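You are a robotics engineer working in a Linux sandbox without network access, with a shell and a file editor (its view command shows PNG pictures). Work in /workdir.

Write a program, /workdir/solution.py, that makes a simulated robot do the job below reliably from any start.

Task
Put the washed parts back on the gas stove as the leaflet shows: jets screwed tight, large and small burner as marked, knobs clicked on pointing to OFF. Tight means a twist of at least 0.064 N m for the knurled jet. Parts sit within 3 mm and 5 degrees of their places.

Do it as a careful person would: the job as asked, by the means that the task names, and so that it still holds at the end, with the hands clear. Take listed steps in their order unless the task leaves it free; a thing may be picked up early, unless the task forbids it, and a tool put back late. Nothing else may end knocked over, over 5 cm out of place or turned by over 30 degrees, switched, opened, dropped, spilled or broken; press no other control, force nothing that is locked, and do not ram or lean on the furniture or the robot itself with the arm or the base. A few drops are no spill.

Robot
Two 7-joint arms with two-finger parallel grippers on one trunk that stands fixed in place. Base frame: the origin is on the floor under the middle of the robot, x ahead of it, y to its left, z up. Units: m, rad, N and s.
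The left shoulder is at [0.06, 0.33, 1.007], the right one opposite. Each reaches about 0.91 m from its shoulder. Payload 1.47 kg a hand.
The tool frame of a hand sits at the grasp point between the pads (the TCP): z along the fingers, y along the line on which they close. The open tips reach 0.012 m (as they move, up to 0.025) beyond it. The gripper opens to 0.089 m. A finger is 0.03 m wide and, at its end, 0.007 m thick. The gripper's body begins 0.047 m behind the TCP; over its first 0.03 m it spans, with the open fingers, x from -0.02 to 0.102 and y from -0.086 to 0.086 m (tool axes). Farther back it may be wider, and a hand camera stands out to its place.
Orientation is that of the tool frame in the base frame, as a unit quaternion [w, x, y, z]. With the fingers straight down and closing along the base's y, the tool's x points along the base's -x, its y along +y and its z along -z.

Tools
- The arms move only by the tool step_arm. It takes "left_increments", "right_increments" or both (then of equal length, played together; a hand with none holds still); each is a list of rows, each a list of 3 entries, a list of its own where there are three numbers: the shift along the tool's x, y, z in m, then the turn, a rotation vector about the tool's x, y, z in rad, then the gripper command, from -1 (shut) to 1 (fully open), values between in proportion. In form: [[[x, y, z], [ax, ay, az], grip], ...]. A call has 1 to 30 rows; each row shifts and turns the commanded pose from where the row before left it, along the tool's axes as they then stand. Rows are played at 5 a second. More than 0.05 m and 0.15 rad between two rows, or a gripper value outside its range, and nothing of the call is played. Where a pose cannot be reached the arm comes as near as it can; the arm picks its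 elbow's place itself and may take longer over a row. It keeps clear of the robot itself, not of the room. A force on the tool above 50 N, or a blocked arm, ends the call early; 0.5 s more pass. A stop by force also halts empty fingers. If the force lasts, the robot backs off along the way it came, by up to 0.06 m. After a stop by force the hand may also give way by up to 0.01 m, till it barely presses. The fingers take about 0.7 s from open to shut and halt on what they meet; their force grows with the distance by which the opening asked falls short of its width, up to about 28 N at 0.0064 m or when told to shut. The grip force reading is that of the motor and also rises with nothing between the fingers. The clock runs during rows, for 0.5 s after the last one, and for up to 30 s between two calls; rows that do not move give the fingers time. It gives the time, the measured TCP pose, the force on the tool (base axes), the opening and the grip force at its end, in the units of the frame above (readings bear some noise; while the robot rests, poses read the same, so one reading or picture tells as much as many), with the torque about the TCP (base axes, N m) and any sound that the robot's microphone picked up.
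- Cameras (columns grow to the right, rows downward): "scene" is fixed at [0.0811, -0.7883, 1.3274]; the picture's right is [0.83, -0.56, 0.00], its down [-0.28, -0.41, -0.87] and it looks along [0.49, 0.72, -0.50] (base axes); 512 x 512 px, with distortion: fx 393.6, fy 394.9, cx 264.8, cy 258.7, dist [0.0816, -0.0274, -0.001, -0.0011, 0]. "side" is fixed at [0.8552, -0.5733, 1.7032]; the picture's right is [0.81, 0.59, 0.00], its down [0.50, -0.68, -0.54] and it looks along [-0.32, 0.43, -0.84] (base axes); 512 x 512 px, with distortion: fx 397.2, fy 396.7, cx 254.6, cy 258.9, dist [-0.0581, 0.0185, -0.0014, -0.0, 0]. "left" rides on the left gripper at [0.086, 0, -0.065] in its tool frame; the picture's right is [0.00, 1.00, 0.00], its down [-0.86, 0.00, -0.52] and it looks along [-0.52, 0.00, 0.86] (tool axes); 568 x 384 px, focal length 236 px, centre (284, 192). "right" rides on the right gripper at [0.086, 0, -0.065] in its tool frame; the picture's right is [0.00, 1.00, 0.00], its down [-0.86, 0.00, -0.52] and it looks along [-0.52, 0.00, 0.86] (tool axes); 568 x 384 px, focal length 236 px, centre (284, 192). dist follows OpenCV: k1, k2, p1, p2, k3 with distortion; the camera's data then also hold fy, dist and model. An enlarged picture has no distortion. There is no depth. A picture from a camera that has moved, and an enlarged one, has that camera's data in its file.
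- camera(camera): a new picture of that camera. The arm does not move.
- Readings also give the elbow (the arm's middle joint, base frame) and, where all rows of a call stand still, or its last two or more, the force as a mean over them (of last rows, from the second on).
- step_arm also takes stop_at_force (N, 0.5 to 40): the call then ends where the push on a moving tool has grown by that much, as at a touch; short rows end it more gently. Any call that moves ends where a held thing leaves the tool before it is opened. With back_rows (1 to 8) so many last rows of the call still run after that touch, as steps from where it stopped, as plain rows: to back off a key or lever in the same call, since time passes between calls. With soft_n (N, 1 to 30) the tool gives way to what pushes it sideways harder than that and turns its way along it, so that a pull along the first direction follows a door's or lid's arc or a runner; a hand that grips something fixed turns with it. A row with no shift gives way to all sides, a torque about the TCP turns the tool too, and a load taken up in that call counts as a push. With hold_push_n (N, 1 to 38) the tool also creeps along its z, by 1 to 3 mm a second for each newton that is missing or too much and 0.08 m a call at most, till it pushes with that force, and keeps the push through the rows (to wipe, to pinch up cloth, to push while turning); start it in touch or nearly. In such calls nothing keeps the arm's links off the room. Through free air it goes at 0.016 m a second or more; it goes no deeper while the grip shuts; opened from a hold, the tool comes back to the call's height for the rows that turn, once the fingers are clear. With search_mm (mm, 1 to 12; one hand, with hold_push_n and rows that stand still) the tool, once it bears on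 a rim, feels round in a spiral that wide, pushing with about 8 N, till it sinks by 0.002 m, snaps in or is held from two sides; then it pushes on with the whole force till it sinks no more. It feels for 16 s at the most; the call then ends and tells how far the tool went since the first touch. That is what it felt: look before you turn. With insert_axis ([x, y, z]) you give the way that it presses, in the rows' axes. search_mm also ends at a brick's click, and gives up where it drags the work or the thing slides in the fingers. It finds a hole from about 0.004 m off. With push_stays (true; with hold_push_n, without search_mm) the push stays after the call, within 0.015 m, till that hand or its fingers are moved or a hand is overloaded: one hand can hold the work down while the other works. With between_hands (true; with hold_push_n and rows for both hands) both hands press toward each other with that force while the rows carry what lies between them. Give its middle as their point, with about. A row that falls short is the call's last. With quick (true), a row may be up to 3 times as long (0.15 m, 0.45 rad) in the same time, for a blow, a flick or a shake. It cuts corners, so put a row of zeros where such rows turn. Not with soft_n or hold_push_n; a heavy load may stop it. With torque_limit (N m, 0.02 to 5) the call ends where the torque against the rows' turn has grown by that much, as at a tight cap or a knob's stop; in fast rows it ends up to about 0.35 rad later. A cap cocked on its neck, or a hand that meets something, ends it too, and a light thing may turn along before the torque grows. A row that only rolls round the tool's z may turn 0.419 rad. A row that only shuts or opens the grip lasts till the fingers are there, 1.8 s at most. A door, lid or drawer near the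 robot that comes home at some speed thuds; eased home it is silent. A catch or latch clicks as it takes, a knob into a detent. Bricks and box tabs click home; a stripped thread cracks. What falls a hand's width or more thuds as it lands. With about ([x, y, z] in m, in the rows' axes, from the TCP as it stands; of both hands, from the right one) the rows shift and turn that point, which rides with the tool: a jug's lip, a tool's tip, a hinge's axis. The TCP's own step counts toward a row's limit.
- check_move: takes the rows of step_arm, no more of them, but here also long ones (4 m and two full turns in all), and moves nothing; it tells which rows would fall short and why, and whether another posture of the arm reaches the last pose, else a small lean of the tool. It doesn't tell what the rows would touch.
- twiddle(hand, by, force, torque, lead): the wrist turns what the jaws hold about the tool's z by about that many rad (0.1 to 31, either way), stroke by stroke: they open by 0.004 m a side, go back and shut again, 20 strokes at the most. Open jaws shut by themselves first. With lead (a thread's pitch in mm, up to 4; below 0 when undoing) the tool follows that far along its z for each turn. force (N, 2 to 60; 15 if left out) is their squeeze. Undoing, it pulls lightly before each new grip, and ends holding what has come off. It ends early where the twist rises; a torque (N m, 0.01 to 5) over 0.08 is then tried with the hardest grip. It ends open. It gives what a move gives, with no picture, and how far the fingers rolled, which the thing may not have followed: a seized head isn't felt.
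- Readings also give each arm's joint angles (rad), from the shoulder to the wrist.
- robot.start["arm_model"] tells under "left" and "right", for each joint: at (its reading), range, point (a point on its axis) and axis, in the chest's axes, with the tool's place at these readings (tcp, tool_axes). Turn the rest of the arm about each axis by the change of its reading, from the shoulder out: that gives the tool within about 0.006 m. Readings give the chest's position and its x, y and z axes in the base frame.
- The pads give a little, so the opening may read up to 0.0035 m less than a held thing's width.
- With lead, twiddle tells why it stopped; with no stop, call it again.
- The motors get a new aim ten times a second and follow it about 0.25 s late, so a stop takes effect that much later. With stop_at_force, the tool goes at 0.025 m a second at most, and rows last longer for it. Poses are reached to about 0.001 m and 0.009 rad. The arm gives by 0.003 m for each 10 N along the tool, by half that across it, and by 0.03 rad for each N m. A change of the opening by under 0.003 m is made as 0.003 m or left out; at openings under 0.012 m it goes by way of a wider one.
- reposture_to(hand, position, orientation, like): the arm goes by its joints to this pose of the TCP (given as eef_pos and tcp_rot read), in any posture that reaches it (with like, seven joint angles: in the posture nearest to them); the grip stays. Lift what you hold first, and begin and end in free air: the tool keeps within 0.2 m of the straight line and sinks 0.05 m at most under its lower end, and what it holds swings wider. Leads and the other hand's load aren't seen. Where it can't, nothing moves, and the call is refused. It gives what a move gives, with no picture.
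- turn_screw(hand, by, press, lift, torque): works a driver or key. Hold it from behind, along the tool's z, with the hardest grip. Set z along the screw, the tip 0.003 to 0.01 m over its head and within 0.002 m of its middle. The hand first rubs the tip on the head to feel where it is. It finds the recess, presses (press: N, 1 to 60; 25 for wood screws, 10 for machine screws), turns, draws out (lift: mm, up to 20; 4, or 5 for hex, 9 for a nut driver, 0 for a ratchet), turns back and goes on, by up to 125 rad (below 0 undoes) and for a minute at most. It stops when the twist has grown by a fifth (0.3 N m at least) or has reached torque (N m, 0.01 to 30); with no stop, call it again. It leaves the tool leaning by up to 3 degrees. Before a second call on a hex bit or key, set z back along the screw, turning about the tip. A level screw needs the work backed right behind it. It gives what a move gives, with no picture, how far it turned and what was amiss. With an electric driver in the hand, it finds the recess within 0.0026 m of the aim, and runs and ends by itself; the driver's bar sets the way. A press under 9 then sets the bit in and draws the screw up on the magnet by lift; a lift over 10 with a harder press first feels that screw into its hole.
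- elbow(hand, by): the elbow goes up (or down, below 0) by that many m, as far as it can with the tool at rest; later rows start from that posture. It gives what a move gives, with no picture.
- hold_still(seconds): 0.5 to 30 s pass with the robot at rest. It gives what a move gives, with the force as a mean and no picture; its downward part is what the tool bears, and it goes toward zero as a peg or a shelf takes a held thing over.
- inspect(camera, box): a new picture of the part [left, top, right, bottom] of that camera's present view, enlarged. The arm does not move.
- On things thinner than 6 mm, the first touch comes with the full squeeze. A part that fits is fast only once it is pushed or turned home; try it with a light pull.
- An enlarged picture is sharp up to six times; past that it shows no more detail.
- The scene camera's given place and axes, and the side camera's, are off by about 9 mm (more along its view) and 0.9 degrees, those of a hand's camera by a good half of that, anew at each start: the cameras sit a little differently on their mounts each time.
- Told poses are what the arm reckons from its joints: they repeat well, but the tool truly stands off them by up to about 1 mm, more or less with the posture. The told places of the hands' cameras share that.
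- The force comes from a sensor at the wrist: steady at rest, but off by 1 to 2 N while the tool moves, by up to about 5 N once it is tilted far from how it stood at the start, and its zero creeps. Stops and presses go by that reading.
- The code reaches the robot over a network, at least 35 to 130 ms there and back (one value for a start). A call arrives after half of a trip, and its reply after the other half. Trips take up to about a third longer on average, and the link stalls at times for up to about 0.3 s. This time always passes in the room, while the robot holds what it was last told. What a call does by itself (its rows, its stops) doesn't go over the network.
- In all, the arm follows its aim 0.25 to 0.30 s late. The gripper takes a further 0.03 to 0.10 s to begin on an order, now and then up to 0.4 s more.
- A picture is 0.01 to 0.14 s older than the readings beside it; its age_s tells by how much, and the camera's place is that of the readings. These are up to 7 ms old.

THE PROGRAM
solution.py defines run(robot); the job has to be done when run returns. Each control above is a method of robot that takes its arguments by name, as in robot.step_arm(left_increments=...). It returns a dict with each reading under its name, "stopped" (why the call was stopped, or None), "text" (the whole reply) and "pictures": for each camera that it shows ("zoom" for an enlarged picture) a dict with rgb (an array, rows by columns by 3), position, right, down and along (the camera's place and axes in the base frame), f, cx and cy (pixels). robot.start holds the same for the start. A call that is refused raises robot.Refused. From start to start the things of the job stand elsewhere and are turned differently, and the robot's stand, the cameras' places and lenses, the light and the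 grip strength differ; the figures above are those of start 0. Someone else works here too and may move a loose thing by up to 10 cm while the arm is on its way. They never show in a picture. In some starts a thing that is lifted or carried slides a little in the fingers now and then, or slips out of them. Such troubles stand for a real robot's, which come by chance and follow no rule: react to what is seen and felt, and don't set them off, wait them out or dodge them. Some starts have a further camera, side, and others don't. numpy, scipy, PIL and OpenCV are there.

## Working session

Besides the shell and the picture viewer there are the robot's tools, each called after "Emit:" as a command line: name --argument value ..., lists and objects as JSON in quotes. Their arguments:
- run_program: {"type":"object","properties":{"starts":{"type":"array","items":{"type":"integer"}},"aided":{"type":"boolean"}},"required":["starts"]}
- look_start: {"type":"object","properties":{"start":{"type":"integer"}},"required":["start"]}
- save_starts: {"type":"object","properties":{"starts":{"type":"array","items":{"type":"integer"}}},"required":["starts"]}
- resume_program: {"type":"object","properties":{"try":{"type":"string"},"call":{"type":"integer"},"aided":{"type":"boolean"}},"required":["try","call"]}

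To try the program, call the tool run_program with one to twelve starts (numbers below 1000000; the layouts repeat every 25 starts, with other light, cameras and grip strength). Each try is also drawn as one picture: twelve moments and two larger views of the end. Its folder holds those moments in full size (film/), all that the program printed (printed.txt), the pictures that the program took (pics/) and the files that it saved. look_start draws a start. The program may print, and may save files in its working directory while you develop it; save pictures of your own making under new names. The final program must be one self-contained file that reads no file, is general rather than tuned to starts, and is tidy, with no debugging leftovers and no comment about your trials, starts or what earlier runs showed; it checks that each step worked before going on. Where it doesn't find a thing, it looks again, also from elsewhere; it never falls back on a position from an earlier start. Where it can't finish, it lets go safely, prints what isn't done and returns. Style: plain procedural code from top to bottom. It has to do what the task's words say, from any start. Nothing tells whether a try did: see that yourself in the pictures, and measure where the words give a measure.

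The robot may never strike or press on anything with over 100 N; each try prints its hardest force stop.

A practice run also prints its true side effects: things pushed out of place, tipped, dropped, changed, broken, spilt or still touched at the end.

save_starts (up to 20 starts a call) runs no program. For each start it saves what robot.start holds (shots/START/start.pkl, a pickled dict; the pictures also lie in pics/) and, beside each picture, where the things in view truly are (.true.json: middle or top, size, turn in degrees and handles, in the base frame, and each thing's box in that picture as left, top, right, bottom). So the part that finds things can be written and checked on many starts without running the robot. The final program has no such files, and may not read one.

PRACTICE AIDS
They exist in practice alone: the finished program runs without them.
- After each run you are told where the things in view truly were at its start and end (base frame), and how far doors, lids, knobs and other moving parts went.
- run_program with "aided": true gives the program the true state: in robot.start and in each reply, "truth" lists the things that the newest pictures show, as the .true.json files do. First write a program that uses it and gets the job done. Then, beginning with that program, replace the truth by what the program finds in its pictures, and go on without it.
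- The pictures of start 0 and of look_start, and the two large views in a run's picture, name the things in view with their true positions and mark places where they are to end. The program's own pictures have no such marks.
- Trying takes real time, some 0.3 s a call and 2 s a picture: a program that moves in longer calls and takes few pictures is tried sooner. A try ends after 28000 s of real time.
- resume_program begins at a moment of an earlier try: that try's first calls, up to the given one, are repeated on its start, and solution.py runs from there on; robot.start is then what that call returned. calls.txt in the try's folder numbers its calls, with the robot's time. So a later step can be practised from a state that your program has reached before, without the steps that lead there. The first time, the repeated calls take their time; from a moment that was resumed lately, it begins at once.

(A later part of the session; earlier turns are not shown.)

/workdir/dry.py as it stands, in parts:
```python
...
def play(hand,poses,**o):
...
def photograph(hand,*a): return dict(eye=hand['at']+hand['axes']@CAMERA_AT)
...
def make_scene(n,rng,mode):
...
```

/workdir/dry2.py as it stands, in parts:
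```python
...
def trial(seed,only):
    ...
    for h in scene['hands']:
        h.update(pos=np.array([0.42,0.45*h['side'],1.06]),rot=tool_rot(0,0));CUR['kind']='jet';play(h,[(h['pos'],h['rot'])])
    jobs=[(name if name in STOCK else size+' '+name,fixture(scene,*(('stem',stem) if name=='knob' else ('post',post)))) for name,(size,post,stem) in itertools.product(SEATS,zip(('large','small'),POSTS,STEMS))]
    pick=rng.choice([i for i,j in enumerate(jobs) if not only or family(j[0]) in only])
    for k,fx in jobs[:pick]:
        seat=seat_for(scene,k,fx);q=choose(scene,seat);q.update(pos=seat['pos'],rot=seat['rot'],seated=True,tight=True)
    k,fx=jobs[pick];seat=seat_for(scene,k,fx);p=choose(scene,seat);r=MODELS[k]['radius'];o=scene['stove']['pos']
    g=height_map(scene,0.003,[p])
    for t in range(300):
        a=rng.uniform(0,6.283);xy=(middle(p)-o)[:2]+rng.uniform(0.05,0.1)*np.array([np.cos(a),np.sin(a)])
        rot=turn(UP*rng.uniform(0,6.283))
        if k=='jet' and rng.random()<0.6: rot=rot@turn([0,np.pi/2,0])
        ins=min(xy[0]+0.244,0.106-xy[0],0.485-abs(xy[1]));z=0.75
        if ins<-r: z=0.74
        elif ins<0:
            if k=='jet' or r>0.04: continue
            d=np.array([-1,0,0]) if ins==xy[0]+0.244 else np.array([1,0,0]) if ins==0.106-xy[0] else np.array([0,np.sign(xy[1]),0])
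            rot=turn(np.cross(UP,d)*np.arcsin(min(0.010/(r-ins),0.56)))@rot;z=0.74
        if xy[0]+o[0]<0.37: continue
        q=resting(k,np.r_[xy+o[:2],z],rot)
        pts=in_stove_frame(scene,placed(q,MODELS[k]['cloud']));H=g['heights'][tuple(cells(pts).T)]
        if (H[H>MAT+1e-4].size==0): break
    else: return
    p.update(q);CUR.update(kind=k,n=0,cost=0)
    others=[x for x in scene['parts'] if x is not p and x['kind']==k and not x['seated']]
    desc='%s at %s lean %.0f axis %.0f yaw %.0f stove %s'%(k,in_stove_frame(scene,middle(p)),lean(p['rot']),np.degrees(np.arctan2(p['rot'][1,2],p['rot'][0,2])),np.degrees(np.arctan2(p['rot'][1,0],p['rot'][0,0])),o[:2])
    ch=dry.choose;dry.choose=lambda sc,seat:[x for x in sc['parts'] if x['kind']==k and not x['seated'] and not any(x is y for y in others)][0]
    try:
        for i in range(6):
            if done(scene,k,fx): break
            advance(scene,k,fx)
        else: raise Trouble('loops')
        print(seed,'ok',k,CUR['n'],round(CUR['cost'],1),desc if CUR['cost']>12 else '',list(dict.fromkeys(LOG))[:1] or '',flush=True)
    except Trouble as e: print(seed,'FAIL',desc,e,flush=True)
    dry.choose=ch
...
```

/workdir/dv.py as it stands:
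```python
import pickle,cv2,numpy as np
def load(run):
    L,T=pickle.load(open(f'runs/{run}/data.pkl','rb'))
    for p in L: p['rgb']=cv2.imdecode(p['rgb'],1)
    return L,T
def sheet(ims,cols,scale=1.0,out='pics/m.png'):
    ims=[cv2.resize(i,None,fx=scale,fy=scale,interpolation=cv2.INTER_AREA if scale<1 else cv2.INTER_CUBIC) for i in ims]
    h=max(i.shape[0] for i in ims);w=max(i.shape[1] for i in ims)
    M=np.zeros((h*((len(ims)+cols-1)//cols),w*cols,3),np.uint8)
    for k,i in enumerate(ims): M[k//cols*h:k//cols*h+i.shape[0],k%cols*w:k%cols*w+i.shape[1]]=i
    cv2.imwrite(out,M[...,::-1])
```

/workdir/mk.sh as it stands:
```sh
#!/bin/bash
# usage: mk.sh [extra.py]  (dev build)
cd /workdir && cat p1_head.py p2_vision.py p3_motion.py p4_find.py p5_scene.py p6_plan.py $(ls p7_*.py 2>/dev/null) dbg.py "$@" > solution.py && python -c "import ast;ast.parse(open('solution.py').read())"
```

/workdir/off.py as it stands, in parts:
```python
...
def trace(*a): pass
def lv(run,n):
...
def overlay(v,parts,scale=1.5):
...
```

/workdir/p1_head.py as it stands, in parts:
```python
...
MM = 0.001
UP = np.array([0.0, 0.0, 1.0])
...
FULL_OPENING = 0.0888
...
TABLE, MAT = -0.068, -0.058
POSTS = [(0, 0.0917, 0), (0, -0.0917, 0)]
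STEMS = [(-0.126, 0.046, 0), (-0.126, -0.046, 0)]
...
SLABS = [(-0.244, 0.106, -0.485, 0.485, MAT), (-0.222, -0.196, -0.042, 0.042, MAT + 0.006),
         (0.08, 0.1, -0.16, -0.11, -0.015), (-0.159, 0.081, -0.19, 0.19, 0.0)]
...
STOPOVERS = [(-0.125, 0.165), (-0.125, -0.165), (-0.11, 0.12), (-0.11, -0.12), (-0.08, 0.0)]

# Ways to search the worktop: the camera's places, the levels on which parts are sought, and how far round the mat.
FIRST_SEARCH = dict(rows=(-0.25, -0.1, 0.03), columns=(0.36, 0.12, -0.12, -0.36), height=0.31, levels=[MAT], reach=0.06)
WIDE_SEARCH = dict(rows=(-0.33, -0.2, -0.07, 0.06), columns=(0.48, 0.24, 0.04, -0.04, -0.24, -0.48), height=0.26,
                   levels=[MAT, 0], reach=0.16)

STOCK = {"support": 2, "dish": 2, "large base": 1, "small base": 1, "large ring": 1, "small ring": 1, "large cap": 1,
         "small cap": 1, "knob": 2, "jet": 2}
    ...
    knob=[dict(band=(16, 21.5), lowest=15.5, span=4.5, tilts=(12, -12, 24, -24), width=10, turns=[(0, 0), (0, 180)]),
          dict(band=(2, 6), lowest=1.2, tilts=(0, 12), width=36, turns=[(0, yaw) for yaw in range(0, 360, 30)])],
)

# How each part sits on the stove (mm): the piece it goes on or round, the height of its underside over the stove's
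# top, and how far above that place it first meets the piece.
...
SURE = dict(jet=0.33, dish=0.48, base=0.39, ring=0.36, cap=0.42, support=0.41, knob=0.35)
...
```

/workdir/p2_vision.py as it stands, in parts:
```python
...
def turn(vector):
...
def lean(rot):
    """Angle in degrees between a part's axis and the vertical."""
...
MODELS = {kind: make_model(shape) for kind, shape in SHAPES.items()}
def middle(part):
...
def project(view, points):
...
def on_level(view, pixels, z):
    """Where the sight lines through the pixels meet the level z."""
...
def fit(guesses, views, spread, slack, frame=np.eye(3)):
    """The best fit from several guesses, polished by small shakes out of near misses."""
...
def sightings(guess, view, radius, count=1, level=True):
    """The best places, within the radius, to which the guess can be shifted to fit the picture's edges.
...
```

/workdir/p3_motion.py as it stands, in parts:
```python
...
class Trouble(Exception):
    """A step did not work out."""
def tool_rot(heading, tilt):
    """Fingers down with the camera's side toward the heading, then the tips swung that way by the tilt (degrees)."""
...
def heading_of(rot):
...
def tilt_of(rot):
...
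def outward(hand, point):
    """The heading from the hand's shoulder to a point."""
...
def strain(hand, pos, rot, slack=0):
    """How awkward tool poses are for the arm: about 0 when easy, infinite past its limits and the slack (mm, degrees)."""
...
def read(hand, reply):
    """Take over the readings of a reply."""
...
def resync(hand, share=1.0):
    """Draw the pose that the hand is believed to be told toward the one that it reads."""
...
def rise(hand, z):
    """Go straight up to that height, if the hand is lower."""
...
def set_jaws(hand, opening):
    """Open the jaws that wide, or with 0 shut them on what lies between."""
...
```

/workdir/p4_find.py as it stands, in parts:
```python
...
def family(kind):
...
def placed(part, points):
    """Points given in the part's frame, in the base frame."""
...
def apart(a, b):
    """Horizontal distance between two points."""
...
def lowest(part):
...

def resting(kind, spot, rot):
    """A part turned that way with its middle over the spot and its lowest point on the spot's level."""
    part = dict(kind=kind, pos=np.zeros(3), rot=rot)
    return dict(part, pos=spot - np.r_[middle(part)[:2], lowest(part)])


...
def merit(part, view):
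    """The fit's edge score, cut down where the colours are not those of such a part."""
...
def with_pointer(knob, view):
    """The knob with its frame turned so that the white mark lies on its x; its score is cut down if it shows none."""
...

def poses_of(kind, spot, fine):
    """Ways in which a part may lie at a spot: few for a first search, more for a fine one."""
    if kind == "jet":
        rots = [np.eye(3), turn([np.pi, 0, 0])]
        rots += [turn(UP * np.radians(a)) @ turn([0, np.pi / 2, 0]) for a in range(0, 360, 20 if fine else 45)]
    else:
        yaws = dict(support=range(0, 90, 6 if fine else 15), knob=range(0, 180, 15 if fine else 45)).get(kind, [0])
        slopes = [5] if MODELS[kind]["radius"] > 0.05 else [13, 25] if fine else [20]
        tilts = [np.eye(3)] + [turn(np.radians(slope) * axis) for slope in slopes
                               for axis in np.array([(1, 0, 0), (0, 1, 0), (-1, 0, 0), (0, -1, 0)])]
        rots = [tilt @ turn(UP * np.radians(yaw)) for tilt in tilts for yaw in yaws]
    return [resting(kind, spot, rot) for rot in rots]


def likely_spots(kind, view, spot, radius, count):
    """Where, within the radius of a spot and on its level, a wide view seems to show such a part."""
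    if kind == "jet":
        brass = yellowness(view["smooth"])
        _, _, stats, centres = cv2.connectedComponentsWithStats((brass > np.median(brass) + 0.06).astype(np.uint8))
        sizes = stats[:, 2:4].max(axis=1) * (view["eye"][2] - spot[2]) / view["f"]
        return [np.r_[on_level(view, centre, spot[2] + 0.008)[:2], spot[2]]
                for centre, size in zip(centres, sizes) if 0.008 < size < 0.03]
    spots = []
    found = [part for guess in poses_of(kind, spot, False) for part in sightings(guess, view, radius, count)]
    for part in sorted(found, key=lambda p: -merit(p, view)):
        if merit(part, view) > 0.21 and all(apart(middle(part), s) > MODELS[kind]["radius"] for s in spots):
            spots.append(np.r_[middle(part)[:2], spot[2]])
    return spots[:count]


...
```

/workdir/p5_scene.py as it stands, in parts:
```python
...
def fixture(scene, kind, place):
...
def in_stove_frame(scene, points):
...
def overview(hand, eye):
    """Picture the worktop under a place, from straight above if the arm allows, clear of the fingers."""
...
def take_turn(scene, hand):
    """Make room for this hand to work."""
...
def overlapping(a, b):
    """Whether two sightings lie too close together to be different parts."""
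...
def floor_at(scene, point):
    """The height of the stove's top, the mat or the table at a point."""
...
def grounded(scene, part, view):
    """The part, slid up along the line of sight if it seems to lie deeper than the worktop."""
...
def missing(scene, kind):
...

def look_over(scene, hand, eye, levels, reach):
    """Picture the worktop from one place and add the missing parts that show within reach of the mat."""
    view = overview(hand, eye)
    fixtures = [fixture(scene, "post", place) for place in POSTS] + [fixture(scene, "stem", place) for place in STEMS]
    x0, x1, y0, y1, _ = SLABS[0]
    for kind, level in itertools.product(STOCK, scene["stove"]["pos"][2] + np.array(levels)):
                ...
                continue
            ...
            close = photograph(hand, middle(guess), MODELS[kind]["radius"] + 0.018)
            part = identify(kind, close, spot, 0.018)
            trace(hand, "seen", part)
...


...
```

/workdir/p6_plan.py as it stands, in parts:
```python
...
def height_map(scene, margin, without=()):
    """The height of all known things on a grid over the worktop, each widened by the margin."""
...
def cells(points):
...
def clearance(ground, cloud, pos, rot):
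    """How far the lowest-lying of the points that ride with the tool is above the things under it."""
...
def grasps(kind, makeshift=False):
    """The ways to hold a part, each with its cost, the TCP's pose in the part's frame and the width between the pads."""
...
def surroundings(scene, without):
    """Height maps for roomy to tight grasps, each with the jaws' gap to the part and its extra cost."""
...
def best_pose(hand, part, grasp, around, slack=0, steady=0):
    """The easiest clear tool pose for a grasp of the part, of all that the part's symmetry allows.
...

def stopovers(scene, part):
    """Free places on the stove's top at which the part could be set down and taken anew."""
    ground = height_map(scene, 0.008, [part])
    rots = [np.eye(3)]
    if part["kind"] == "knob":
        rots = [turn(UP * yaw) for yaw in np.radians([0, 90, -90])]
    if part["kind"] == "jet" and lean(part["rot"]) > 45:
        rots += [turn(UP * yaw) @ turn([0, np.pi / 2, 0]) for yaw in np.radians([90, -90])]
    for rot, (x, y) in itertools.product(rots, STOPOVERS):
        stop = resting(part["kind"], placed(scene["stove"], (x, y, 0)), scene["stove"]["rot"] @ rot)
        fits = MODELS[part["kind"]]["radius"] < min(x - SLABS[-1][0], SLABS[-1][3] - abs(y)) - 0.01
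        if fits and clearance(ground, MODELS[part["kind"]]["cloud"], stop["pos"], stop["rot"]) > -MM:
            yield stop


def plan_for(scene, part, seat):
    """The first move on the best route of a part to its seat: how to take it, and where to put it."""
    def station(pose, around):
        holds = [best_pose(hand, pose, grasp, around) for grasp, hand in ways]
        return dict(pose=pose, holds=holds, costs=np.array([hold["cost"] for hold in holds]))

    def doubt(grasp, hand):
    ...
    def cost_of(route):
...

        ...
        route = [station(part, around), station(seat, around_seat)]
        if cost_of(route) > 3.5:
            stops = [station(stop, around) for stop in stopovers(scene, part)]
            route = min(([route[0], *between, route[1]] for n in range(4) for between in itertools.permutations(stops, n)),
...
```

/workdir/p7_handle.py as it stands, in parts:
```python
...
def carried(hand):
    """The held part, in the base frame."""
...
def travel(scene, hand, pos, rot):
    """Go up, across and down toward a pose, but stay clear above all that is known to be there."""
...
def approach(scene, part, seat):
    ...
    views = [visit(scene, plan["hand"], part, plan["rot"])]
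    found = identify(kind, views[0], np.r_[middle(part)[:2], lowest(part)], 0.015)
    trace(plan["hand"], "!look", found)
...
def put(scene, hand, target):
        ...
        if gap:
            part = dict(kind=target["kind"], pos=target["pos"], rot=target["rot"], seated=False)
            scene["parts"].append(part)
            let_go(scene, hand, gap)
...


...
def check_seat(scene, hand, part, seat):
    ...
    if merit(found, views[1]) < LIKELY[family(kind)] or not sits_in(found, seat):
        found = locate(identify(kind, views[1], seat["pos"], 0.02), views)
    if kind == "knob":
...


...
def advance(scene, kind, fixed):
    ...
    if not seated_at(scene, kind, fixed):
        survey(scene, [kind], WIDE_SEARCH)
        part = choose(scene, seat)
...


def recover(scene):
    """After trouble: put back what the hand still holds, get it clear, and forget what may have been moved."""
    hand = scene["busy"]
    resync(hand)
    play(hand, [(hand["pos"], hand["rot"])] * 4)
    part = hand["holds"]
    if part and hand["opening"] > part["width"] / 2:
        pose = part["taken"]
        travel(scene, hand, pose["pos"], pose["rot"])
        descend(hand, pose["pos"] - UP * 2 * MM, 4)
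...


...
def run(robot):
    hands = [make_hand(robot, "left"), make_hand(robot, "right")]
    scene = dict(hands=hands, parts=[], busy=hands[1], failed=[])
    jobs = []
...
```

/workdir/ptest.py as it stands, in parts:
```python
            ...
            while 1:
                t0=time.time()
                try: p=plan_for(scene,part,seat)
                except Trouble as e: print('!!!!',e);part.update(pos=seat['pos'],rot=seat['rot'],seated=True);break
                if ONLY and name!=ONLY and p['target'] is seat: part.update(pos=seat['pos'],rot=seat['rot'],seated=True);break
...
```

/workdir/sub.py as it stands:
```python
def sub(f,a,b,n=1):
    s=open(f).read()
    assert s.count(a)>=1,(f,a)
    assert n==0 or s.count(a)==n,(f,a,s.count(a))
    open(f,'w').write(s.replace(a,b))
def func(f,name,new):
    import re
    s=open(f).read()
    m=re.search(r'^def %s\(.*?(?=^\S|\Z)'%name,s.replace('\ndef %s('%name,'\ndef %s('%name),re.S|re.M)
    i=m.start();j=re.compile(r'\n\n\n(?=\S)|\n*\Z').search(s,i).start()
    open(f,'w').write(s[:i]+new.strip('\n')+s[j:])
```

View /workdir/pics/m.png

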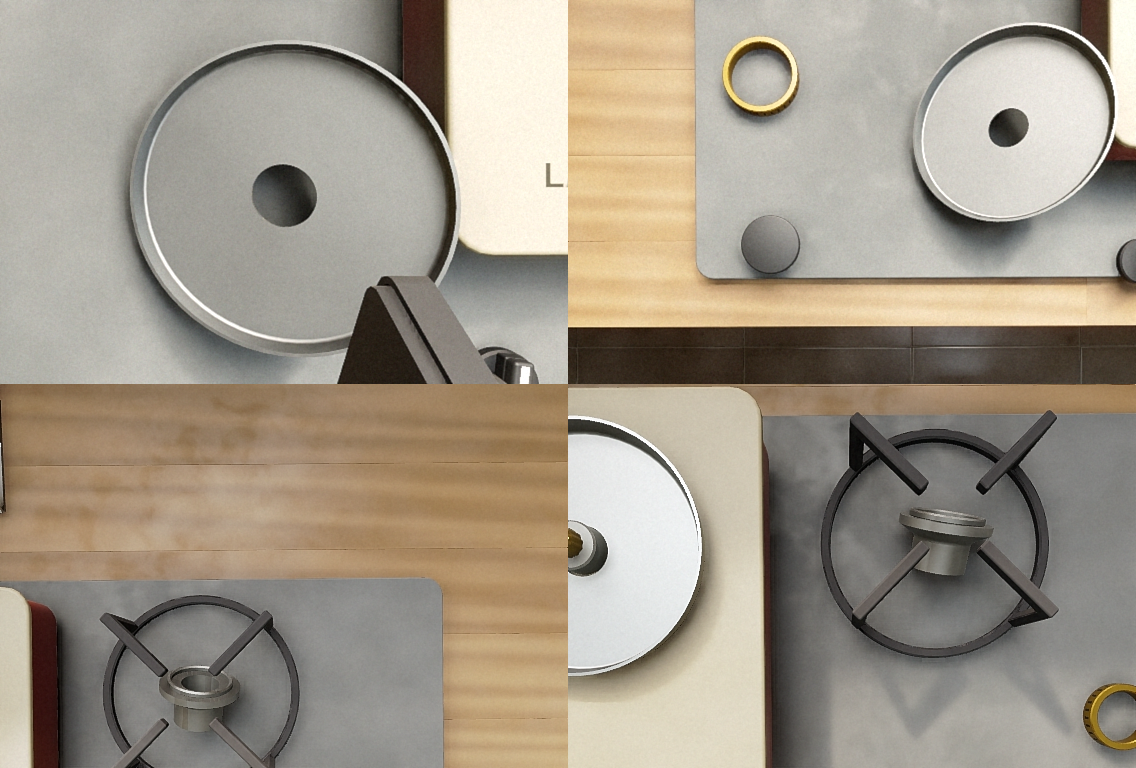

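```bash
cd /workdir; mkdir -p bak030; cp p?_*.py bak030/; python - <<'E'
from sub import *
sub('p1_head.py','''# Ways to search the worktop: the camera's places, the levels on which parts are sought, and how far round the mat.
FIRST_SEARCH = dict(rows=(-0.25, -0.1, 0.03), columns=(0.36, 0.12, -0.12, -0.36), height=0.31, levels=[MAT], reach=0.06)
WIDE_SEARCH = dict(rows=(-0.33, -0.2, -0.07, 0.06), columns=(0.48, 0.24, 0.04, -0.04, -0.24, -0.48), height=0.26,
                   levels=[MAT, 0], reach=0.16)
''','''# Ways to search the worktop: the camera's places, the levels on which parts are sought, how far round the mat,
# and the further angles (degrees) at which a fallen part may lean on something or lie on its side.
FIRST_SEARCH = dict(rows=(-0.25, -0.1, 0.03), columns=(0.36, 0.12, -0.12, -0.36), height=0.31, levels=[MAT], reach=0.06,
                    leans={})
WIDE_SEARCH = dict(rows=(-0.33, -0.2, -0.07, 0.06), columns=(0.48, 0.24, 0.04, -0.04, -0.24, -0.48), height=0.26,
                   levels=[MAT, 0], reach=0.16,
                   leans=dict(dish=(15, 27, 39), support=(14, 26, 38), base=(40, 66, 81), ring=(42,), cap=(42,), knob=(131,)))
''')
func('p4_find.py','poses_of','''
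def attitudes(kind, fine, leans=()):
    """Rotations in which a part may lie: few for a first search, more for a fine one, and those with the given leans."""
    def rotation(*angles):
        return Rotation.from_euler("ZXZ", angles, degrees=True).as_matrix()

    if kind == "jet":
        return [np.eye(3), rotation(0, 180, 0)] + [rotation(way, 90, 0) for way in range(90, 450, 20 if fine else 45)]
    yaws = dict(support=range(0, 90, 6 if fine else 15), knob=range(0, 180, 15 if fine else 45)).get(kind, [0])
    slopes = [5] if MODELS[kind]["radius"] > 0.05 else [13, 25] if fine else [20]
    tilts = [(0, 0)] + list(itertools.product(range(0, 360, 90), slopes))
    fallen = itertools.product(range(0, 360, 15 if fine else 30), leans, yaws if kind == "support" else [0])
    return [rotation(way, slope, yaw - way) for way, slope in tilts for yaw in yaws] + [rotation(*a) for a in fallen]
''')
sub('p4_find.py','def likely_spots(kind, view, spot, radius, count):','def likely_spots(kind, view, spot, rots):')
sub('p4_find.py','"""Where, within the radius of a spot and on its level, a wide view seems to show such a part."""','"""Where, round a spot and on its level, a wide view seems to show such a part in one of these rotations."""')
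sub('p4_find.py','found = [part for guess in poses_of(kind, spot, False) for part in sightings(guess, view, radius, count)]','found = [part for rot in rots for part in sightings(resting(kind, spot, rot), view, 0.3, 4)]')
sub('p4_find.py','return spots[:count]','return spots[:4]')
func('p4_find.py','identify','''
def identify(kind, view, spot, radius, rots):
    """The best fit of such a part to a close view, near the spot and one of the rotations; its score tells how good."""
    guesses = [part for rot in rots for part in sightings(resting(kind, spot, rot), view, radius)]
    guesses = sorted(guesses, key=lambda p: -merit(p, view))[:6]
    if not guesses:
        return dict(resting(kind, spot, np.eye(3)), score=0.0)
    part = fit(guesses, [view], MM, [3 * MM, 3 * MM, 6 * MM, 0.15, 0.15, 0.15])
    part["score"] = merit(part, view)
    return with_pointer(part, view) if kind == "knob" and not toppled(part) else part
''')
sub('p4_find.py','''def resting(kind, spot, rot):''','''def toppled(part):
    return family(part["kind"]) in RIGHTING and lean(part["rot"]) > 55


def resting(kind, spot, rot):''')
func('p5_scene.py','look_over','''
def look_over(scene, hand, eye, search):
    """Picture the worktop from one place and add the missing parts that show on or near the mat."""
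    view = overview(hand, eye)
    fixtures = [fixture(scene, "post", place) for place in POSTS] + [fixture(scene, "stem", place) for place in STEMS]
    (x0, x1, y0, y1, _), reach = SLABS[0], search["reach"]
    for kind, level in itertools.product(STOCK, scene["stove"]["pos"][2] + np.array(search["levels"])):
        if not missing(scene, kind):
            continue
        leans = search["leans"].get(family(kind), ())
        for spot in likely_spots(kind, view, np.r_[eye[:2] + [0.07, 0], level], attitudes(kind, False, leans)):
            spot = on_level(view, project(view, spot), floor_at(scene, spot))
            x, y, _ = in_stove_frame(scene, spot)
            guess = resting(kind, spot, np.eye(3))
            if not (x0 - reach < x < x1 + 0.07 and y0 - reach < y < y1 + reach) or abs(spot[2] - level) > 0.02:
                continue
            if not missing(scene, kind) or any(overlapping(guess, other) for other in scene["parts"] + fixtures):
                continue
            close = photograph(hand, middle(guess), MODELS[kind]["radius"] + 0.018)
            part = identify(kind, close, spot, 0.018, attitudes(kind, True, leans))
            trace(hand, "seen", part)
            if part["score"] > SURE[family(kind)]:
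                scene["parts"].append(dict(grounded(scene, part, close), seated=False))
''')
sub('p1_head.py','''# How each part sits''','''# How a toppled part is held, and the lean from which it safely drops back onto its foot.
TOPPLED_GRIPS = dict(
    base=[dict(band=(25, 30), lowest=-20, tilts=(-60, -45, 45, 60, 75))],
    knob=[dict(band=(1, 6), lowest=-20, tilts=(100, 112, 124, 136), width=36, turns=[(0, 90), (0, -90)])],
)
RIGHTING = dict(base=20, knob=48)

# How each part sits''')
E
cat > t9.py <<'E'
from off import *
import time
ims=[]
for run,kind,wide,close,c in (('031_start1','dish',(292,240),(197,293,241),np.array([0.61,0.183,0.75])),('031_start2','large base',(291,344,289),(291,344),np.array([0.762,-0.406,0.75]))):
    leans=WIDE_SEARCH['leans'][family(kind)]
    for n in wide:
        v=lv(run,n);t=time.time()
        print(run,n,np.round(likely_spots(kind,v,np.r_[v['eye'][:2]+[0.07,0],0.75],attitudes(kind,False,leans)),3).tolist(),time.time()-t)
    for n in close:
        v=lv(run,n);t=time.time()
        p=identify(kind,v,c+[0.004,-0.003,0],0.018,attitudes(kind,True,leans))
        print(n,middle(p),lean(p['rot']),p['score'],time.time()-t);ims.append(overlay(v,[p],1))
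sheet(ims,3,0.8)
E
OMP_NUM_THREADS=1 python t9.py
```

```text
031_start1 292 [[0.602, 0.185, 0.75]] 0.9491336345672607
031_start1 240 [[0.61, 0.183, 0.75]] 0.8633430004119873
197 [0.61   0.1837 0.784 ] 24.26434680644102 0.6617937988952113 0.40793943405151367
293 [0.6096 0.1841 0.7856] 26.214543678805306 0.6211223343813014 0.5305638313293457
241 [0.6101 0.1837 0.7846] 26.134413169923487 0.5088912276562946 0.3277466297149658
031_start2 291 [[0.949, -0.416, 0.75], [0.774, -0.322, 0.75], [0.743, -0.29, 0.75], [0.785, -0.294, 0.75]] 0.7266337871551514
031_start2 344 [[0.781, -0.235, 0.75], [0.798, -0.405, 0.75], [0.763, -0.407, 0.75], [0.656, -0.312, 0.75]] 0.737673282623291
031_start2 289 [[0.644, -0.521, 0.75], [0.758, -0.411, 0.75], [0.797, -0.401, 0.75], [0.774, -0.359, 0.75]] 0.7263305187225342
291 [ 0.7613 -0.4035  0.764 ] 68.2945558061463 0.37876002723285407 0.5462028980255127
344 [ 0.7587 -0.4016  0.7813] 77.01502035939998 0.26083600084071507 0.48372793197631836
```

View /workdir/pics/m.png

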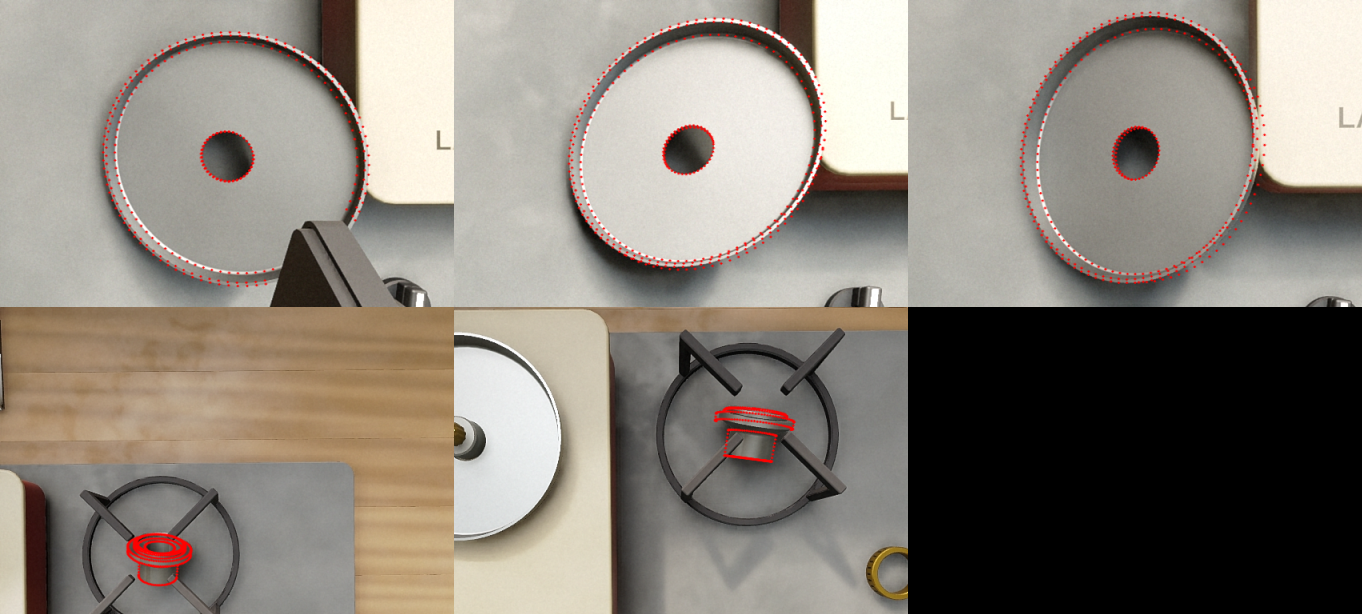

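```bash
cd /workdir; python - <<'E'
from sub import *
sub('p1_head.py','''# How a toppled part is held, and the lean from which it safely drops back onto its foot.
TOPPLED_GRIPS = dict(
    base=[dict(band=(25, 30), lowest=-20, tilts=(-60, -45, 45, 60, 75))],
    knob=[dict(band=(1, 6), lowest=-20, tilts=(100, 112, 124, 136), width=36, turns=[(0, 90), (0, -90)])],
)
RIGHTING = dict(base=20, knob=48)

''','')
sub('p1_head.py','''turns=[(0, yaw) for yaw in range(0, 360, 30)])],
)
''','''turns=[(0, yaw) for yaw in range(0, 360, 30)]),
          dict(band=(1, 6), lowest=-20, tilts=(100, 112, 124, 136), width=36, turns=[(0, 90), (0, -90)])],
    base=[dict(band=(25, 30), lowest=-20, tilts=(-60, -45, 50, 62, 75))],
)
# Parts that can topple over: the radius of the foot (mm), and a lean from which they drop back onto it.
RIGHTING = dict(base=(18, 20), knob=(18, 48))
''')
sub('p1_head.py','''# Ways to search the worktop: the camera's places, the levels on which parts are sought, how far round the mat,
# and the further angles (degrees) at which a fallen part may lean on something or lie on its side.
FIRST_SEARCH = dict(rows=(-0.25, -0.1, 0.03), columns=(0.36, 0.12, -0.12, -0.36), height=0.31, levels=[MAT], reach=0.06,
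                    leans={})
WIDE_SEARCH = dict(rows=(-0.33, -0.2, -0.07, 0.06), columns=(0.48, 0.24, 0.04, -0.04, -0.24, -0.48), height=0.26,
                   levels=[MAT, 0], reach=0.16,
''','''# Ways to search the worktop: the camera's places, the levels on which parts are sought, how far round the mat, the
# number of close looks per picture and kind, and the angles at which a fallen part may lean or lie on its side.
FIRST_SEARCH = dict(rows=(-0.25, -0.1, 0.03), columns=(0.36, 0.12, -0.12, -0.36), height=0.31,
                    levels=[MAT], reach=0.06, looks=4, leans={})
WIDE_SEARCH = dict(rows=(-0.33, -0.2, -0.07, 0.06), columns=(0.48, 0.24, 0.04, -0.04, -0.24, -0.48), height=0.26,
                   levels=[MAT, 0], reach=0.16, looks=6,
''')
sub('p4_find.py','return spots[:4]','return spots')
sub('p4_find.py','def likely_spots(kind, view, spot, rots):','def likely_spots(kind, view, spot, rots, count):')
sub('p4_find.py','view, 0.3, 4)]','view, 0.3, count)]')
sub('p4_find.py','''            spots.append(np.r_[middle(part)[:2], spot[2]])
    return spots''','''            spots.append(np.r_[middle(part)[:2], spot[2]])
    return spots[:count]''')
sub('p5_scene.py','''        for spot in likely_spots(kind, view, np.r_[eye[:2] + [0.07, 0], level], attitudes(kind, False, leans)):''','''        below = np.r_[eye[:2] + [0.07, 0], level]
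        for spot in likely_spots(kind, view, below, attitudes(kind, False, leans), search["looks"]):''')
func('p5_scene.py','survey','''
def survey(scene, kinds, search, near=None):
    """Look the worktop over till all parts of these kinds are known; near is a place to begin at."""
    side = scene["busy"]["side"]
    places = [(x, y * side, search["height"]) for k, y in enumerate(search["columns"]) for x in search["rows"][::(-1) ** k]]
    if near is not None:
        places.sort(key=lambda place: apart(placed(scene["stove"], place) + [0.07, 0, 0], near) > 0.16)
    for place in places:
        if any(missing(scene, kind) for kind in kinds):
            hand, eye = scene["hands"][int(place[1] < 0)], placed(scene["stove"], place)
            take_turn(scene, hand)
            rise(hand, eye[2] - 0.12)
            look_over(scene, hand, eye, search)
''')
func('p6_plan.py','stopovers','''
def stopovers(scene, part):
    """Free places on the stove's top at which the part could be set down and taken anew."""
    ground = height_map(scene, 0.008, [part])
    yaws = range(0, 360, 45) if toppled(part) else (0, 90, -90) if part["kind"] == "knob" else [0]
    rots = [turn(UP * yaw) for yaw in np.radians(yaws)]
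    if part["kind"] == "jet" and lean(part["rot"]) > 45:
        rots += [turn(UP * yaw) @ turn([0, np.pi / 2, 0]) for yaw in np.radians([90, -90])]
    for rot, (x, y) in itertools.product(rots, STOPOVERS):
        stop = resting(part["kind"], placed(scene["stove"], (x, y, 0)), scene["stove"]["rot"] @ rot)
        fits = MODELS[part["kind"]]["radius"] < min(x - SLABS[-1][0], SLABS[-1][3] - abs(y)) - 0.01
        if fits and clearance(ground, MODELS[part["kind"]]["cloud"], stop["pos"], stop["rot"]) > -MM:
            yield stop


def tipped(stop):
    """A pose on the rim of the part's foot, from which it drops upright onto the stopover."""
    radius, angle = RIGHTING[family(stop["kind"])]
    rim, spin = placed(stop, (0, -radius * MM, 0)), turn(stop["rot"][:, 0] * np.radians(angle))
    return dict(stop, pos=rim + spin @ (stop["pos"] - rim), rot=spin @ stop["rot"], ends=stop)
''')
sub('p6_plan.py','''        if cost_of(route) > 3.5:
''','''        if cost_of(route) > 3.5 and toppled(part):
            route = min([route] + [[route[0], station(tipped(stop), around)] for stop in stopovers(scene, part)], key=cost_of)
        elif cost_of(route) > 3.5:
''')
sub('p7_handle.py','''lowest(part)], 0.015)''','''lowest(part)], 0.015, attitudes(kind, True) + [part["rot"]])''')
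sub('p7_handle.py','''identify(kind, views[1], seat["pos"], 0.02)''','''identify(kind, views[1], seat["pos"], 0.02, attitudes(kind, True))''')
sub('p7_handle.py','''            part = dict(kind=target["kind"], pos=target["pos"], rot=target["rot"], seated=False)
''','''            end = target.get("ends", target)
            part = dict(kind=end["kind"], pos=end["pos"], rot=end["rot"], seated=False)
''')
sub('p7_handle.py','survey(scene, [kind], WIDE_SEARCH)','survey(scene, [kind], WIDE_SEARCH, near=scene["mishap"])')
sub('p7_handle.py','''    hand = scene["busy"]
    resync(hand)
    play(hand, [(hand["pos"], hand["rot"])] * 4)
    part = hand["holds"]
''','''    hand = scene["busy"]
    resync(hand)
    play(hand, [(hand["pos"], hand["rot"])] * 4)
    part = hand["holds"]
    if scene["latest"]:
        scene["mishap"] = hand["at"]
''')
sub('p7_handle.py','busy=hands[1], failed=[])','busy=hands[1], failed=[], mishap=None)')
E
cat dry.py
```

```text
# dry run of the whole job on the posture model; random layouts
import sys,time,pickle,tr,collections
for f in 'p1_head p2_vision p3_motion p4_find p5_scene p6_plan p7_handle'.split(): exec(open(f+'.py').read())
import traceback
np.set_printoptions(precision=3,suppress=True,linewidth=200)
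KIND={'knurled jet':'jet','drip dish':'dish','gas knob':'knob','pan support':'support'}
def kind(n): return KIND.get(n) or n.replace('burner ','').replace('flame ','')
LOG=[];CUR={}
def trace(h,tag,*a):
    if tag=='strokes': CUR['w']=0.015
    if tag=='plan': CUR['w']=a[0]['grasp']['width'];CUR['ms']=CUR.get('ms',0)+a[0]['grasp']['makeshift'];CUR['plan']=(a[1],a[2]);CUR['n']=max(CUR.get('n',0),a[2]);CUR['cost']=max(CUR.get('cost',0),a[1])
def play(hand,poses,**o):
    if 'torque_limit' in o:
        CUR['strokes']=CUR.get('strokes',0)+1
        if CUR['strokes']>20: CUR['strokes']=0
    P,R=map(np.array,zip(*poses));s,sw,b,tw=posture(hand,P,R)
    bad=(s<0.2)|(b<9)|(abs(tw)>172)|(abs(sw)>150)|(s>0.646)
    if bad.any():
        i=np.argmax(bad);st=[f.name for f in traceback.extract_stack() if f.name not in('play','follow','<module>','move','advance','job','run_one')]
        LOG.append('%s %s %s p%s h%.0f t%.0f s%.3f sw%.0f b%.0f tw%.0f'%(CUR['kind'],hand['name'][0],'>'.join(st),P[i],heading_of(R[i]),tilt_of(R[i]),s[i],sw[i],b.min(),tw[i]))
    k=-1
    if 'torque_limit' in o: k=0
    hand.update(pos=P[k],rot=R[k],at=P[k],axes=R[k],joints=[0,0,0,0,0,1,hand['side']*np.radians(tw[k])])
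    hand['opening']=CUR.get('w',0.015) if hand['grip']==-1 else (hand['grip']+1)*FULL_OPENING/2
    return True
def unwind(*a): pass
def photograph(hand,*a): return dict(eye=hand['at']+hand['axes']@CAMERA_AT)
def identify(kind,view,spot,r): return dict(min((p for p in SC['parts'] if p['kind']==kind),key=lambda p:apart(middle(p),spot)),score=1)
def refit(p,*a): return dict(p,score=1)
def locate(p,*a): return dict(p,score=1)
def grounded(s,p,v): return p
def measure_hold(h): pass
def merit(*a): return 1
def with_pointer(p,v): return p
def survey(*a): pass
def press_on(h,g): play(h,[(g,h['rot'])]);return True
def make_scene(n,rng,mode):
    s=pickle.load(open(f'shots/{n}/start.pkl','rb'))
    class R: start=dict(s,stopped=None,text='')
    T=tr.truth(n);c=np.array([t for t in T if 'stove' in t['name']][0]['centre'])
    o=np.array([c[0]+0.03,c[1],0.808])
    sh=np.r_[rng.uniform(0.599,0.729)-c[0],rng.uniform(-0.116,-0.01)-c[1],0] if mode else np.zeros(3)
    scene=dict(hands=[make_hand(R,'left'),make_hand(R,'right')],stove=dict(pos=o+sh,rot=np.eye(3)),parts=[],failed=[])
    scene['busy']=scene['hands'][1];o=o+sh
    def free(p):
        r=MODELS[p['kind']]['radius']
        return all(apart(middle(p),middle(q))>r+MODELS[q['kind']]['radius']+0.012 for q in scene['parts'])
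    T=[t for t in T if kind(t['name']) in STOCK]
    for k in STOCK:
        ts=[t for t in T if kind(t['name'])==k]
        while len(ts)<STOCK[k]: ts.append(dict(centre=[o[0]-sh[0]-0.2,o[1]-sh[1]+0.1,0],tilt=0,yaw=0))
        for t in ts:
            for tries in range(200):
                xy=np.array(t['centre'][:2])+sh[:2]-o[:2];r=MODELS[k]['radius']
                yaw=rng.uniform(0,360) if mode or k=='jet' else t['yaw']+(45 if k=='support' else 90 if k=='knob' else 0)
                if mode and k in('jet','knob'):
                    xy=np.array([rng.uniform(-0.28,-0.159-r-0.004),rng.uniform(-0.2,0.2) if rng.random()<0.85 else rng.uniform(-0.42,0.42)])
                    if abs(xy[1])<0.042+r and -0.222-r<xy[0]<-0.196+r: continue
                elif mode and r<0.04: xy=xy+rng.uniform(-0.03,0.03,2)
                rot=turn(UP*np.radians(yaw));z=0.75;over=-0.244-xy[0]
                if k=='jet':
                    u=rng.random()
                    if over>-0.004:
                        if over<0.008: xy[0]-=0.012
                        z=0.74
                        if mode or t['tilt']: rot=rot@(turn([0,np.pi/2,0]) if (u<0.5 if mode else t['tilt']==90) else turn([np.pi,0,0]) if u<0.85 else np.eye(3))
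                        if lean(rot)>80 and lean(rot)<100 and over<0.014: xy[0]-=0.004
                elif over>r: z=0.74
                elif over>0 and r<0.04:
                    rot=turn([0,-np.arcsin(min(0.010/(r+over),0.56)),0])@rot;z=0.74
                p=dict(resting(k,np.r_[xy+o[:2],z],rot),seated=False)
                if free(p) or not mode: break
            scene['parts'].append(p)
    return scene
def run_one(n,seed,mode,only=None):
    global SC
    SC=scene=make_scene(n,np.random.default_rng(seed),mode);LOG.clear();CUR['kind']='jet'
    for h in scene['hands']:
        h.update(pos=np.array([0.42,0.45*h['side'],1.06]),rot=tool_rot(0,0));play(h,[(h['pos'],h['rot'])])
    jobs=[(name if name in STOCK else size+' '+name,fixture(scene,*(('stem',stem) if name=='knob' else ('post',post)))) for name,(size,post,stem) in itertools.product(SEATS,zip(('large','small'),POSTS,STEMS))]
    out=[]
    for k,fx in jobs:
        CUR.update(kind=k,n=0,cost=0);seat=seat_for(scene,k,fx);p=choose(scene,seat)
        desc='%s at %s lean %.0f yaw %.0f'%(k,in_stove_frame(scene,middle(p)),lean(p['rot']),np.degrees(np.arctan2(p['rot'][1,0],p['rot'][0,0])))
        try:
            if only and family(k) not in only: raise StopIteration
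            for i in range(6):
                if done(scene,k,fx): break
                advance(scene,k,fx)
            else: raise Trouble('loops')
            if CUR['n']>3 or CUR['cost']>9: out.append('  long route %d cost %.1f %s'%(CUR['n'],CUR['cost'],desc))
        except (Trouble,StopIteration) as e:
            if isinstance(e,Trouble): out.append('  FAIL %s: %s'%(desc,e))
            for h in scene['hands']: h.update(holds=None,grip=1.0)
            if not any(q['kind']==k and not q['seated'] for q in scene['parts']) or missing(scene,k): scene['parts'].append(p)
            q=choose(scene,seat);q.update(pos=seat['pos'],rot=seat['rot'],seated=True,tight=True)
    if not only: review(scene,jobs)
    out+=['  '+l for l in dict.fromkeys(LOG)][:4]
    if out: print('---',n,seed,scene['stove']['pos'][:2]);print('\n'.join(out),flush=True)
if __name__=='__main__':
    mode=int(sys.argv[1]);only=sys.argv[4].split(',') if len(sys.argv)>4 else None
    for seed in range(int(sys.argv[2]),int(sys.argv[3])): run_one(seed%25,seed,mode,only)
```

```bash
cd /workdir; sed -i 's/def identify(kind,view,spot,r)/def identify(kind,view,spot,r,rots)/; s/def survey(\*a)/def survey(*a,**k)/; s/failed=\[\])/failed=[],mishap=None)/' dry.py
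python - <<'E'
s=open('/workdir/dry2.py').read()
a=s.index("    for t in range(300):");b=s.index("    else: return")
s=s[:a]+'''    for t in range(300):
        a=rng.uniform(0,6.283);xy=(middle(p)-o)[:2]+rng.uniform(0.0,0.05)*np.array([np.cos(a),np.sin(a)])
        rot=turn(UP*rng.uniform(0,6.283));z=0.75
        if r>0.05:
            L=np.radians(rng.uniform(25,40));sg=np.sign(xy[1]);rot=turn([-sg*L,0,0])@rot
            q=resting(k,np.r_[xy+o[:2],z],rot);pts=in_stove_frame(scene,placed(q,MODELS[k]['cloud']))
            low=pts[pts[:,2]<0];xy[1]-=sg*((sg*low[:,1]).min()-0.19)
            q=resting(k,np.r_[xy+o[:2],z],rot);break
        rot=rot@turn([np.radians({'large base':66,'small base':81,'knob':131}[k]),0,0])
        ins=min(xy[0]+0.244,0.106-xy[0],0.485-abs(xy[1]))
        if ins<-r: z=0.74
        elif ins<0.01: continue
        q=resting(k,np.r_[xy+o[:2],z],rot)
        pts=in_stove_frame(scene,placed(q,MODELS[k]['cloud']));H=g['heights'][tuple(cells(pts).T)]
        if (H[H>MAT+1e-4].size==0): break
'''+s[b:]
s=s.replace("    try:\n","    t0=time.time()\n    try:\n").replace("round(CUR['cost'],1),","round(CUR['cost'],1),'%.0fs'%(time.time()-t0),")
open('/workdir/dry3.py','w').write(s)
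E
export OMP_NUM_THREADS=1; (timeout 280 python dry3.py 0 24 base > a.txt 2>&1 &  timeout 280 python dry3.py 0 16 knob > b.txt 2>&1; wait); timeout 100 python dry3.py 0 16 dish,support > c.txt 2>&1; cut -c1-170 a.txt b.txt c.txt
```

```text
0 ok large base 2 3.3 7s  ['large base r trial>approach>visit>travel p[ 0.727 -0.489  0.893] h152 t-23 s0.517 sw13 b27 tw174']
1 ok large base 2 3.1 1s  
2 ok large base 2 3.3 17s  
3 ok large base 2 3.0 16s  
4 ok large base 2 3.2 16s  
5 ok small base 2 4.0 17s  
6 ok large base 2 3.2 16s  
7 ok large base 2 2.2 1s  
8 ok small base 2 5.2 16s  
9 ok small base 2 3.0 16s  
10 ok small base 2 2.9 16s  
11 ok large base 2 3.1 16s  
12 ok small base 2 3.3 16s  
13 ok large base 2 4.0 16s  
14 ok large base 2 3.4 7s  
15 ok large base 2 3.4 1s  
16 ok large base 2 2.2 1s  
17 ok large base 2 2.5 16s  
18 ok small base 2 2.4 1s  
19 ok large base 2 1.6 1s  
20 ok large base 2 4.0 14s  
21 FAIL large base at [ 0.076 -0.461 -0.035] lean 66 axis -15 yaw 75 stove [ 0.749 -0.11 ] no way was found to take hold of the large base
22 ok large base 2 2.6 16s  
23 ok large base 2 3.4 13s  
0 ok knob 2 3.7 6s  
1 ok knob 2 3.9 5s  
2 ok knob 2 3.3 5s  
3 ok knob 2 4.0 5s  
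4 FAIL knob at [-0.191  0.166 -0.047] lean 131 axis -125 yaw -35 stove [ 0.699 -0.06 ] no way was found to take hold of the knob
5 ok knob 2 3.7 5s  
6 ok knob 2 3.4 5s  
7 ok knob 2 3.7 5s  
8 ok knob 2 4.4 5s  
9 FAIL knob at [-0.191 -0.163 -0.047] lean 131 axis -119 yaw -29 stove [ 0.649 -0.01 ] no way was found to take hold of the knob
10 FAIL knob at [-0.188 -0.118 -0.047] lean 131 axis -147 yaw -57 stove [ 0.746 -0.116] no way was found to take hold of the knob
11 ok knob 2 4.0 6s  
12 FAIL knob at [-0.201  0.098 -0.047] lean 131 axis -49 yaw 41 stove [ 0.649 -0.06 ] no way was found to take hold of the knob
13 ok knob 2 3.7 5s  
14 ok knob 2 3.4 6s  
15 ok knob 2 3.3 5s  
0 ok dish 2 1.8 0s  
1 ok dish 2 2.3 0s  
2 ok dish 2 1.6 0s  
3 FAIL dish at [-0.186  0.219 -0.013] lean 36 axis 90 yaw 52 stove [ 0.749 -0.11 ] no way was found to take hold of the dish
4 ok dish 2 1.6 0s  
5 ok support 2 1.5 0s  
6 ok dish 2 1.6 0s  
7 ok dish 2 2.2 0s  
8 ok support 2 2.1 1s  
9 ok support 2 1.7 1s  
10 ok support 2 1.8 1s  
11 ok dish 2 1.6 0s  
12 ok support 2 2.3 1s  
13 FAIL dish at [-0.131  0.213 -0.01 ] lean 39 axis 90 yaw 1 stove [ 0.759 -0.112] no way was found to take hold of the dish
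14 ok dish 2 1.5 0s  
15 ok dish 2 1.6 0s  
```

```bash
cd /workdir; python - <<'E'
from sub import *
sub('p1_head.py','''tilts=(100, 112, 124, 136), width=36, turns=[(0, 90), (0, -90)])],''','''tilts=(105, 120, 135), width=36,
               turns=[(0, yaw) for yaw in (-120, -90, -60, 60, 90, 120)])],''')
E
export OMP_NUM_THREADS=1; timeout 280 python dry3.py 4,9,10,12,0,1 l knob | cut -c1-170
cat > drop.py <<'E'

_CAP = 99
MAX_TRIES = 3
_TODO = set()
_put = put
def put(scene, hand, target):
    p = hand["holds"]; k = family(p["kind"])
    if k not in _TODO:
        return _put(scene, hand, target)
    _TODO.remove(k)
    o = middle(p["origin"]); rng = np.random.default_rng(int(o[0] * 1e6))
    if k in ("dish", "support"):
        s = in_stove_frame(scene, o)
        spot = placed(scene["stove"], (s[0] * 0.7, np.sign(s[1]) * rng.uniform(0.215, 0.245), 0.02))
        rot = hand["rot"]
        pos = hand["pos"] + spot - carried(hand)["pos"]
    else:
        tilt = 88 if k == "knob" else tilt_of(hand["rot"]) - lean(carried(hand)["rot"]) * 0 + 55
        pos = np.r_[o[:2], 0.85]
        if k == "knob": pos[0] = min(pos[0], scene["stove"]["pos"][0] - 0.205)
        rots = [tool_rot(outward(hand, pos) + h, min(tilt, 88)) for h in rng.permutation(np.arange(-60, 61, 20))]
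        rot = min(rots, key=lambda r: max(float(strain(hand, pos, r)), 1.5))
    travel(scene, hand, pos, rot)
    set_jaws(hand, min(hand["opening"] + 0.016, FULL_OPENING))
    trace(hand, "DROPPED", p["kind"], hand["at"])
    print("dropped", p["kind"], np.round(hand["at"], 3))
    hand["holds"] = None
    raise Trouble("dropped on purpose")
_assemble = assemble
def assemble(scene, jobs):
    rng = np.random.default_rng(int(scene["stove"]["pos"][0] * 1e7))
    side = int(rng.integers(2))
    big = ["dish", "support"][int(rng.integers(2))]
    _TODO.update([big, "base", "knob"])
    for kind, fixed in jobs[side::2]:
        if family(kind) in ("dish", "base", "knob", big):
            try:
                _assemble(scene, [(kind, fixed)])
                print("  DONE", kind, scene["busy"]["reply"]["time_s"])
            except Trouble as t:
                print("  FAILED", kind, scene["busy"]["reply"]["time_s"])
    raise SystemExit
_run = run
def run(robot):
    try: _run(robot)
    except SystemExit: pass
E
./mk.sh drop.py
```

```text
4 FAIL knob at [-0.191  0.166 -0.047] lean 131 axis -125 yaw -35 stove [ 0.699 -0.06 ] no way was found to take hold of the knob
9 FAIL knob at [-0.191 -0.163 -0.047] lean 131 axis -119 yaw -29 stove [ 0.649 -0.01 ] no way was found to take hold of the knob
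10 FAIL knob at [-0.188 -0.118 -0.047] lean 131 axis -147 yaw -57 stove [ 0.746 -0.116] no way was found to take hold of the knob
12 FAIL knob at [-0.201  0.098 -0.047] lean 131 axis -49 yaw 41 stove [ 0.649 -0.06 ] no way was found to take hold of the knob
0 ok knob 2 4.0 9s  
1 ok knob 2 3.9 9s  
```

```bash
cd /workdir; cat > t10.py <<'E'
from dry import *
import dry
scene=make_scene(12,np.random.default_rng(0),0);scene['parts']=[]
for h in scene['hands']: h.update(pos=np.array([0.42,0.45*h['side'],1.06]),rot=tool_rot(0,0))
for ax,x,y in ((-49,-0.201,0.098),(-125,-0.191,0.166),(-147,-0.188,-0.118)):
    p=resting('knob',placed(scene['stove'],(x,y,MAT)),turn(UP*np.radians(ax+90))@turn([np.radians(131),0,0]))
    ar=surroundings(scene,[p])
    G=[g for g in grasps('knob',True) if g['rot'][2,2]>0]
    st=[tipped(s) for s in stopovers(scene,p)]
    res={}
    for g in G:
        for h in scene['hands']:
            c=best_pose(h,p,g,ar)['cost']
            key=(round(np.degrees(np.arccos(-g['rot'][2,2]))),round(heading_of(g['rot'])),h['name'])
            if c<np.inf:
                e=min(best_pose(h,s,g,ar)['cost'] for s in st)
                res.setdefault(key,[]).append((round(float(c),1),round(float(e),1)))
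    print(ax,{k:min(v,key=lambda a:a[::-1]) for k,v in res.items()})
E
python t10.py
```

```text
-49 {(120, -60, 'left'): (0.6, inf), (135, -60, 'left'): (0.8, inf), (135, -90, 'left'): (3.1, inf), (135, -90, 'right'): (3.4, inf)}
-125 {(135, -60, 'right'): (4.5, inf)}
-147 {(135, -60, 'left'): (2.0, inf), (135, -60, 'right'): (1.5, inf)}
```

```bash
cd /workdir; sed -i 's/knob=(18, 48)/knob=(18, 55)/' p1_head.py; python t10.py; OMP_NUM_THREADS=1 timeout 280 python dry3.py 4,9,10,12,0,1 l knob | cut -c1-170
```

```text
-49 {(120, -60, 'left'): (0.6, inf), (135, -60, 'left'): (0.8, inf), (135, -90, 'left'): (3.1, inf), (135, -90, 'right'): (3.4, inf)}
-125 {(135, -60, 'right'): (4.5, inf)}
-147 {(135, -60, 'left'): (2.0, inf), (135, -60, 'right'): (1.5, inf)}
4 FAIL knob at [-0.191  0.166 -0.047] lean 131 axis -125 yaw -35 stove [ 0.699 -0.06 ] no way was found to take hold of the knob
9 FAIL knob at [-0.191 -0.163 -0.047] lean 131 axis -119 yaw -29 stove [ 0.649 -0.01 ] no way was found to take hold of the knob
10 FAIL knob at [-0.188 -0.118 -0.047] lean 131 axis -147 yaw -57 stove [ 0.746 -0.116] no way was found to take hold of the knob
12 FAIL knob at [-0.201  0.098 -0.047] lean 131 axis -49 yaw 41 stove [ 0.649 -0.06 ] no way was found to take hold of the knob
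0 ok knob 2 3.7 7s  
1 ok knob 2 3.6 7s  
```

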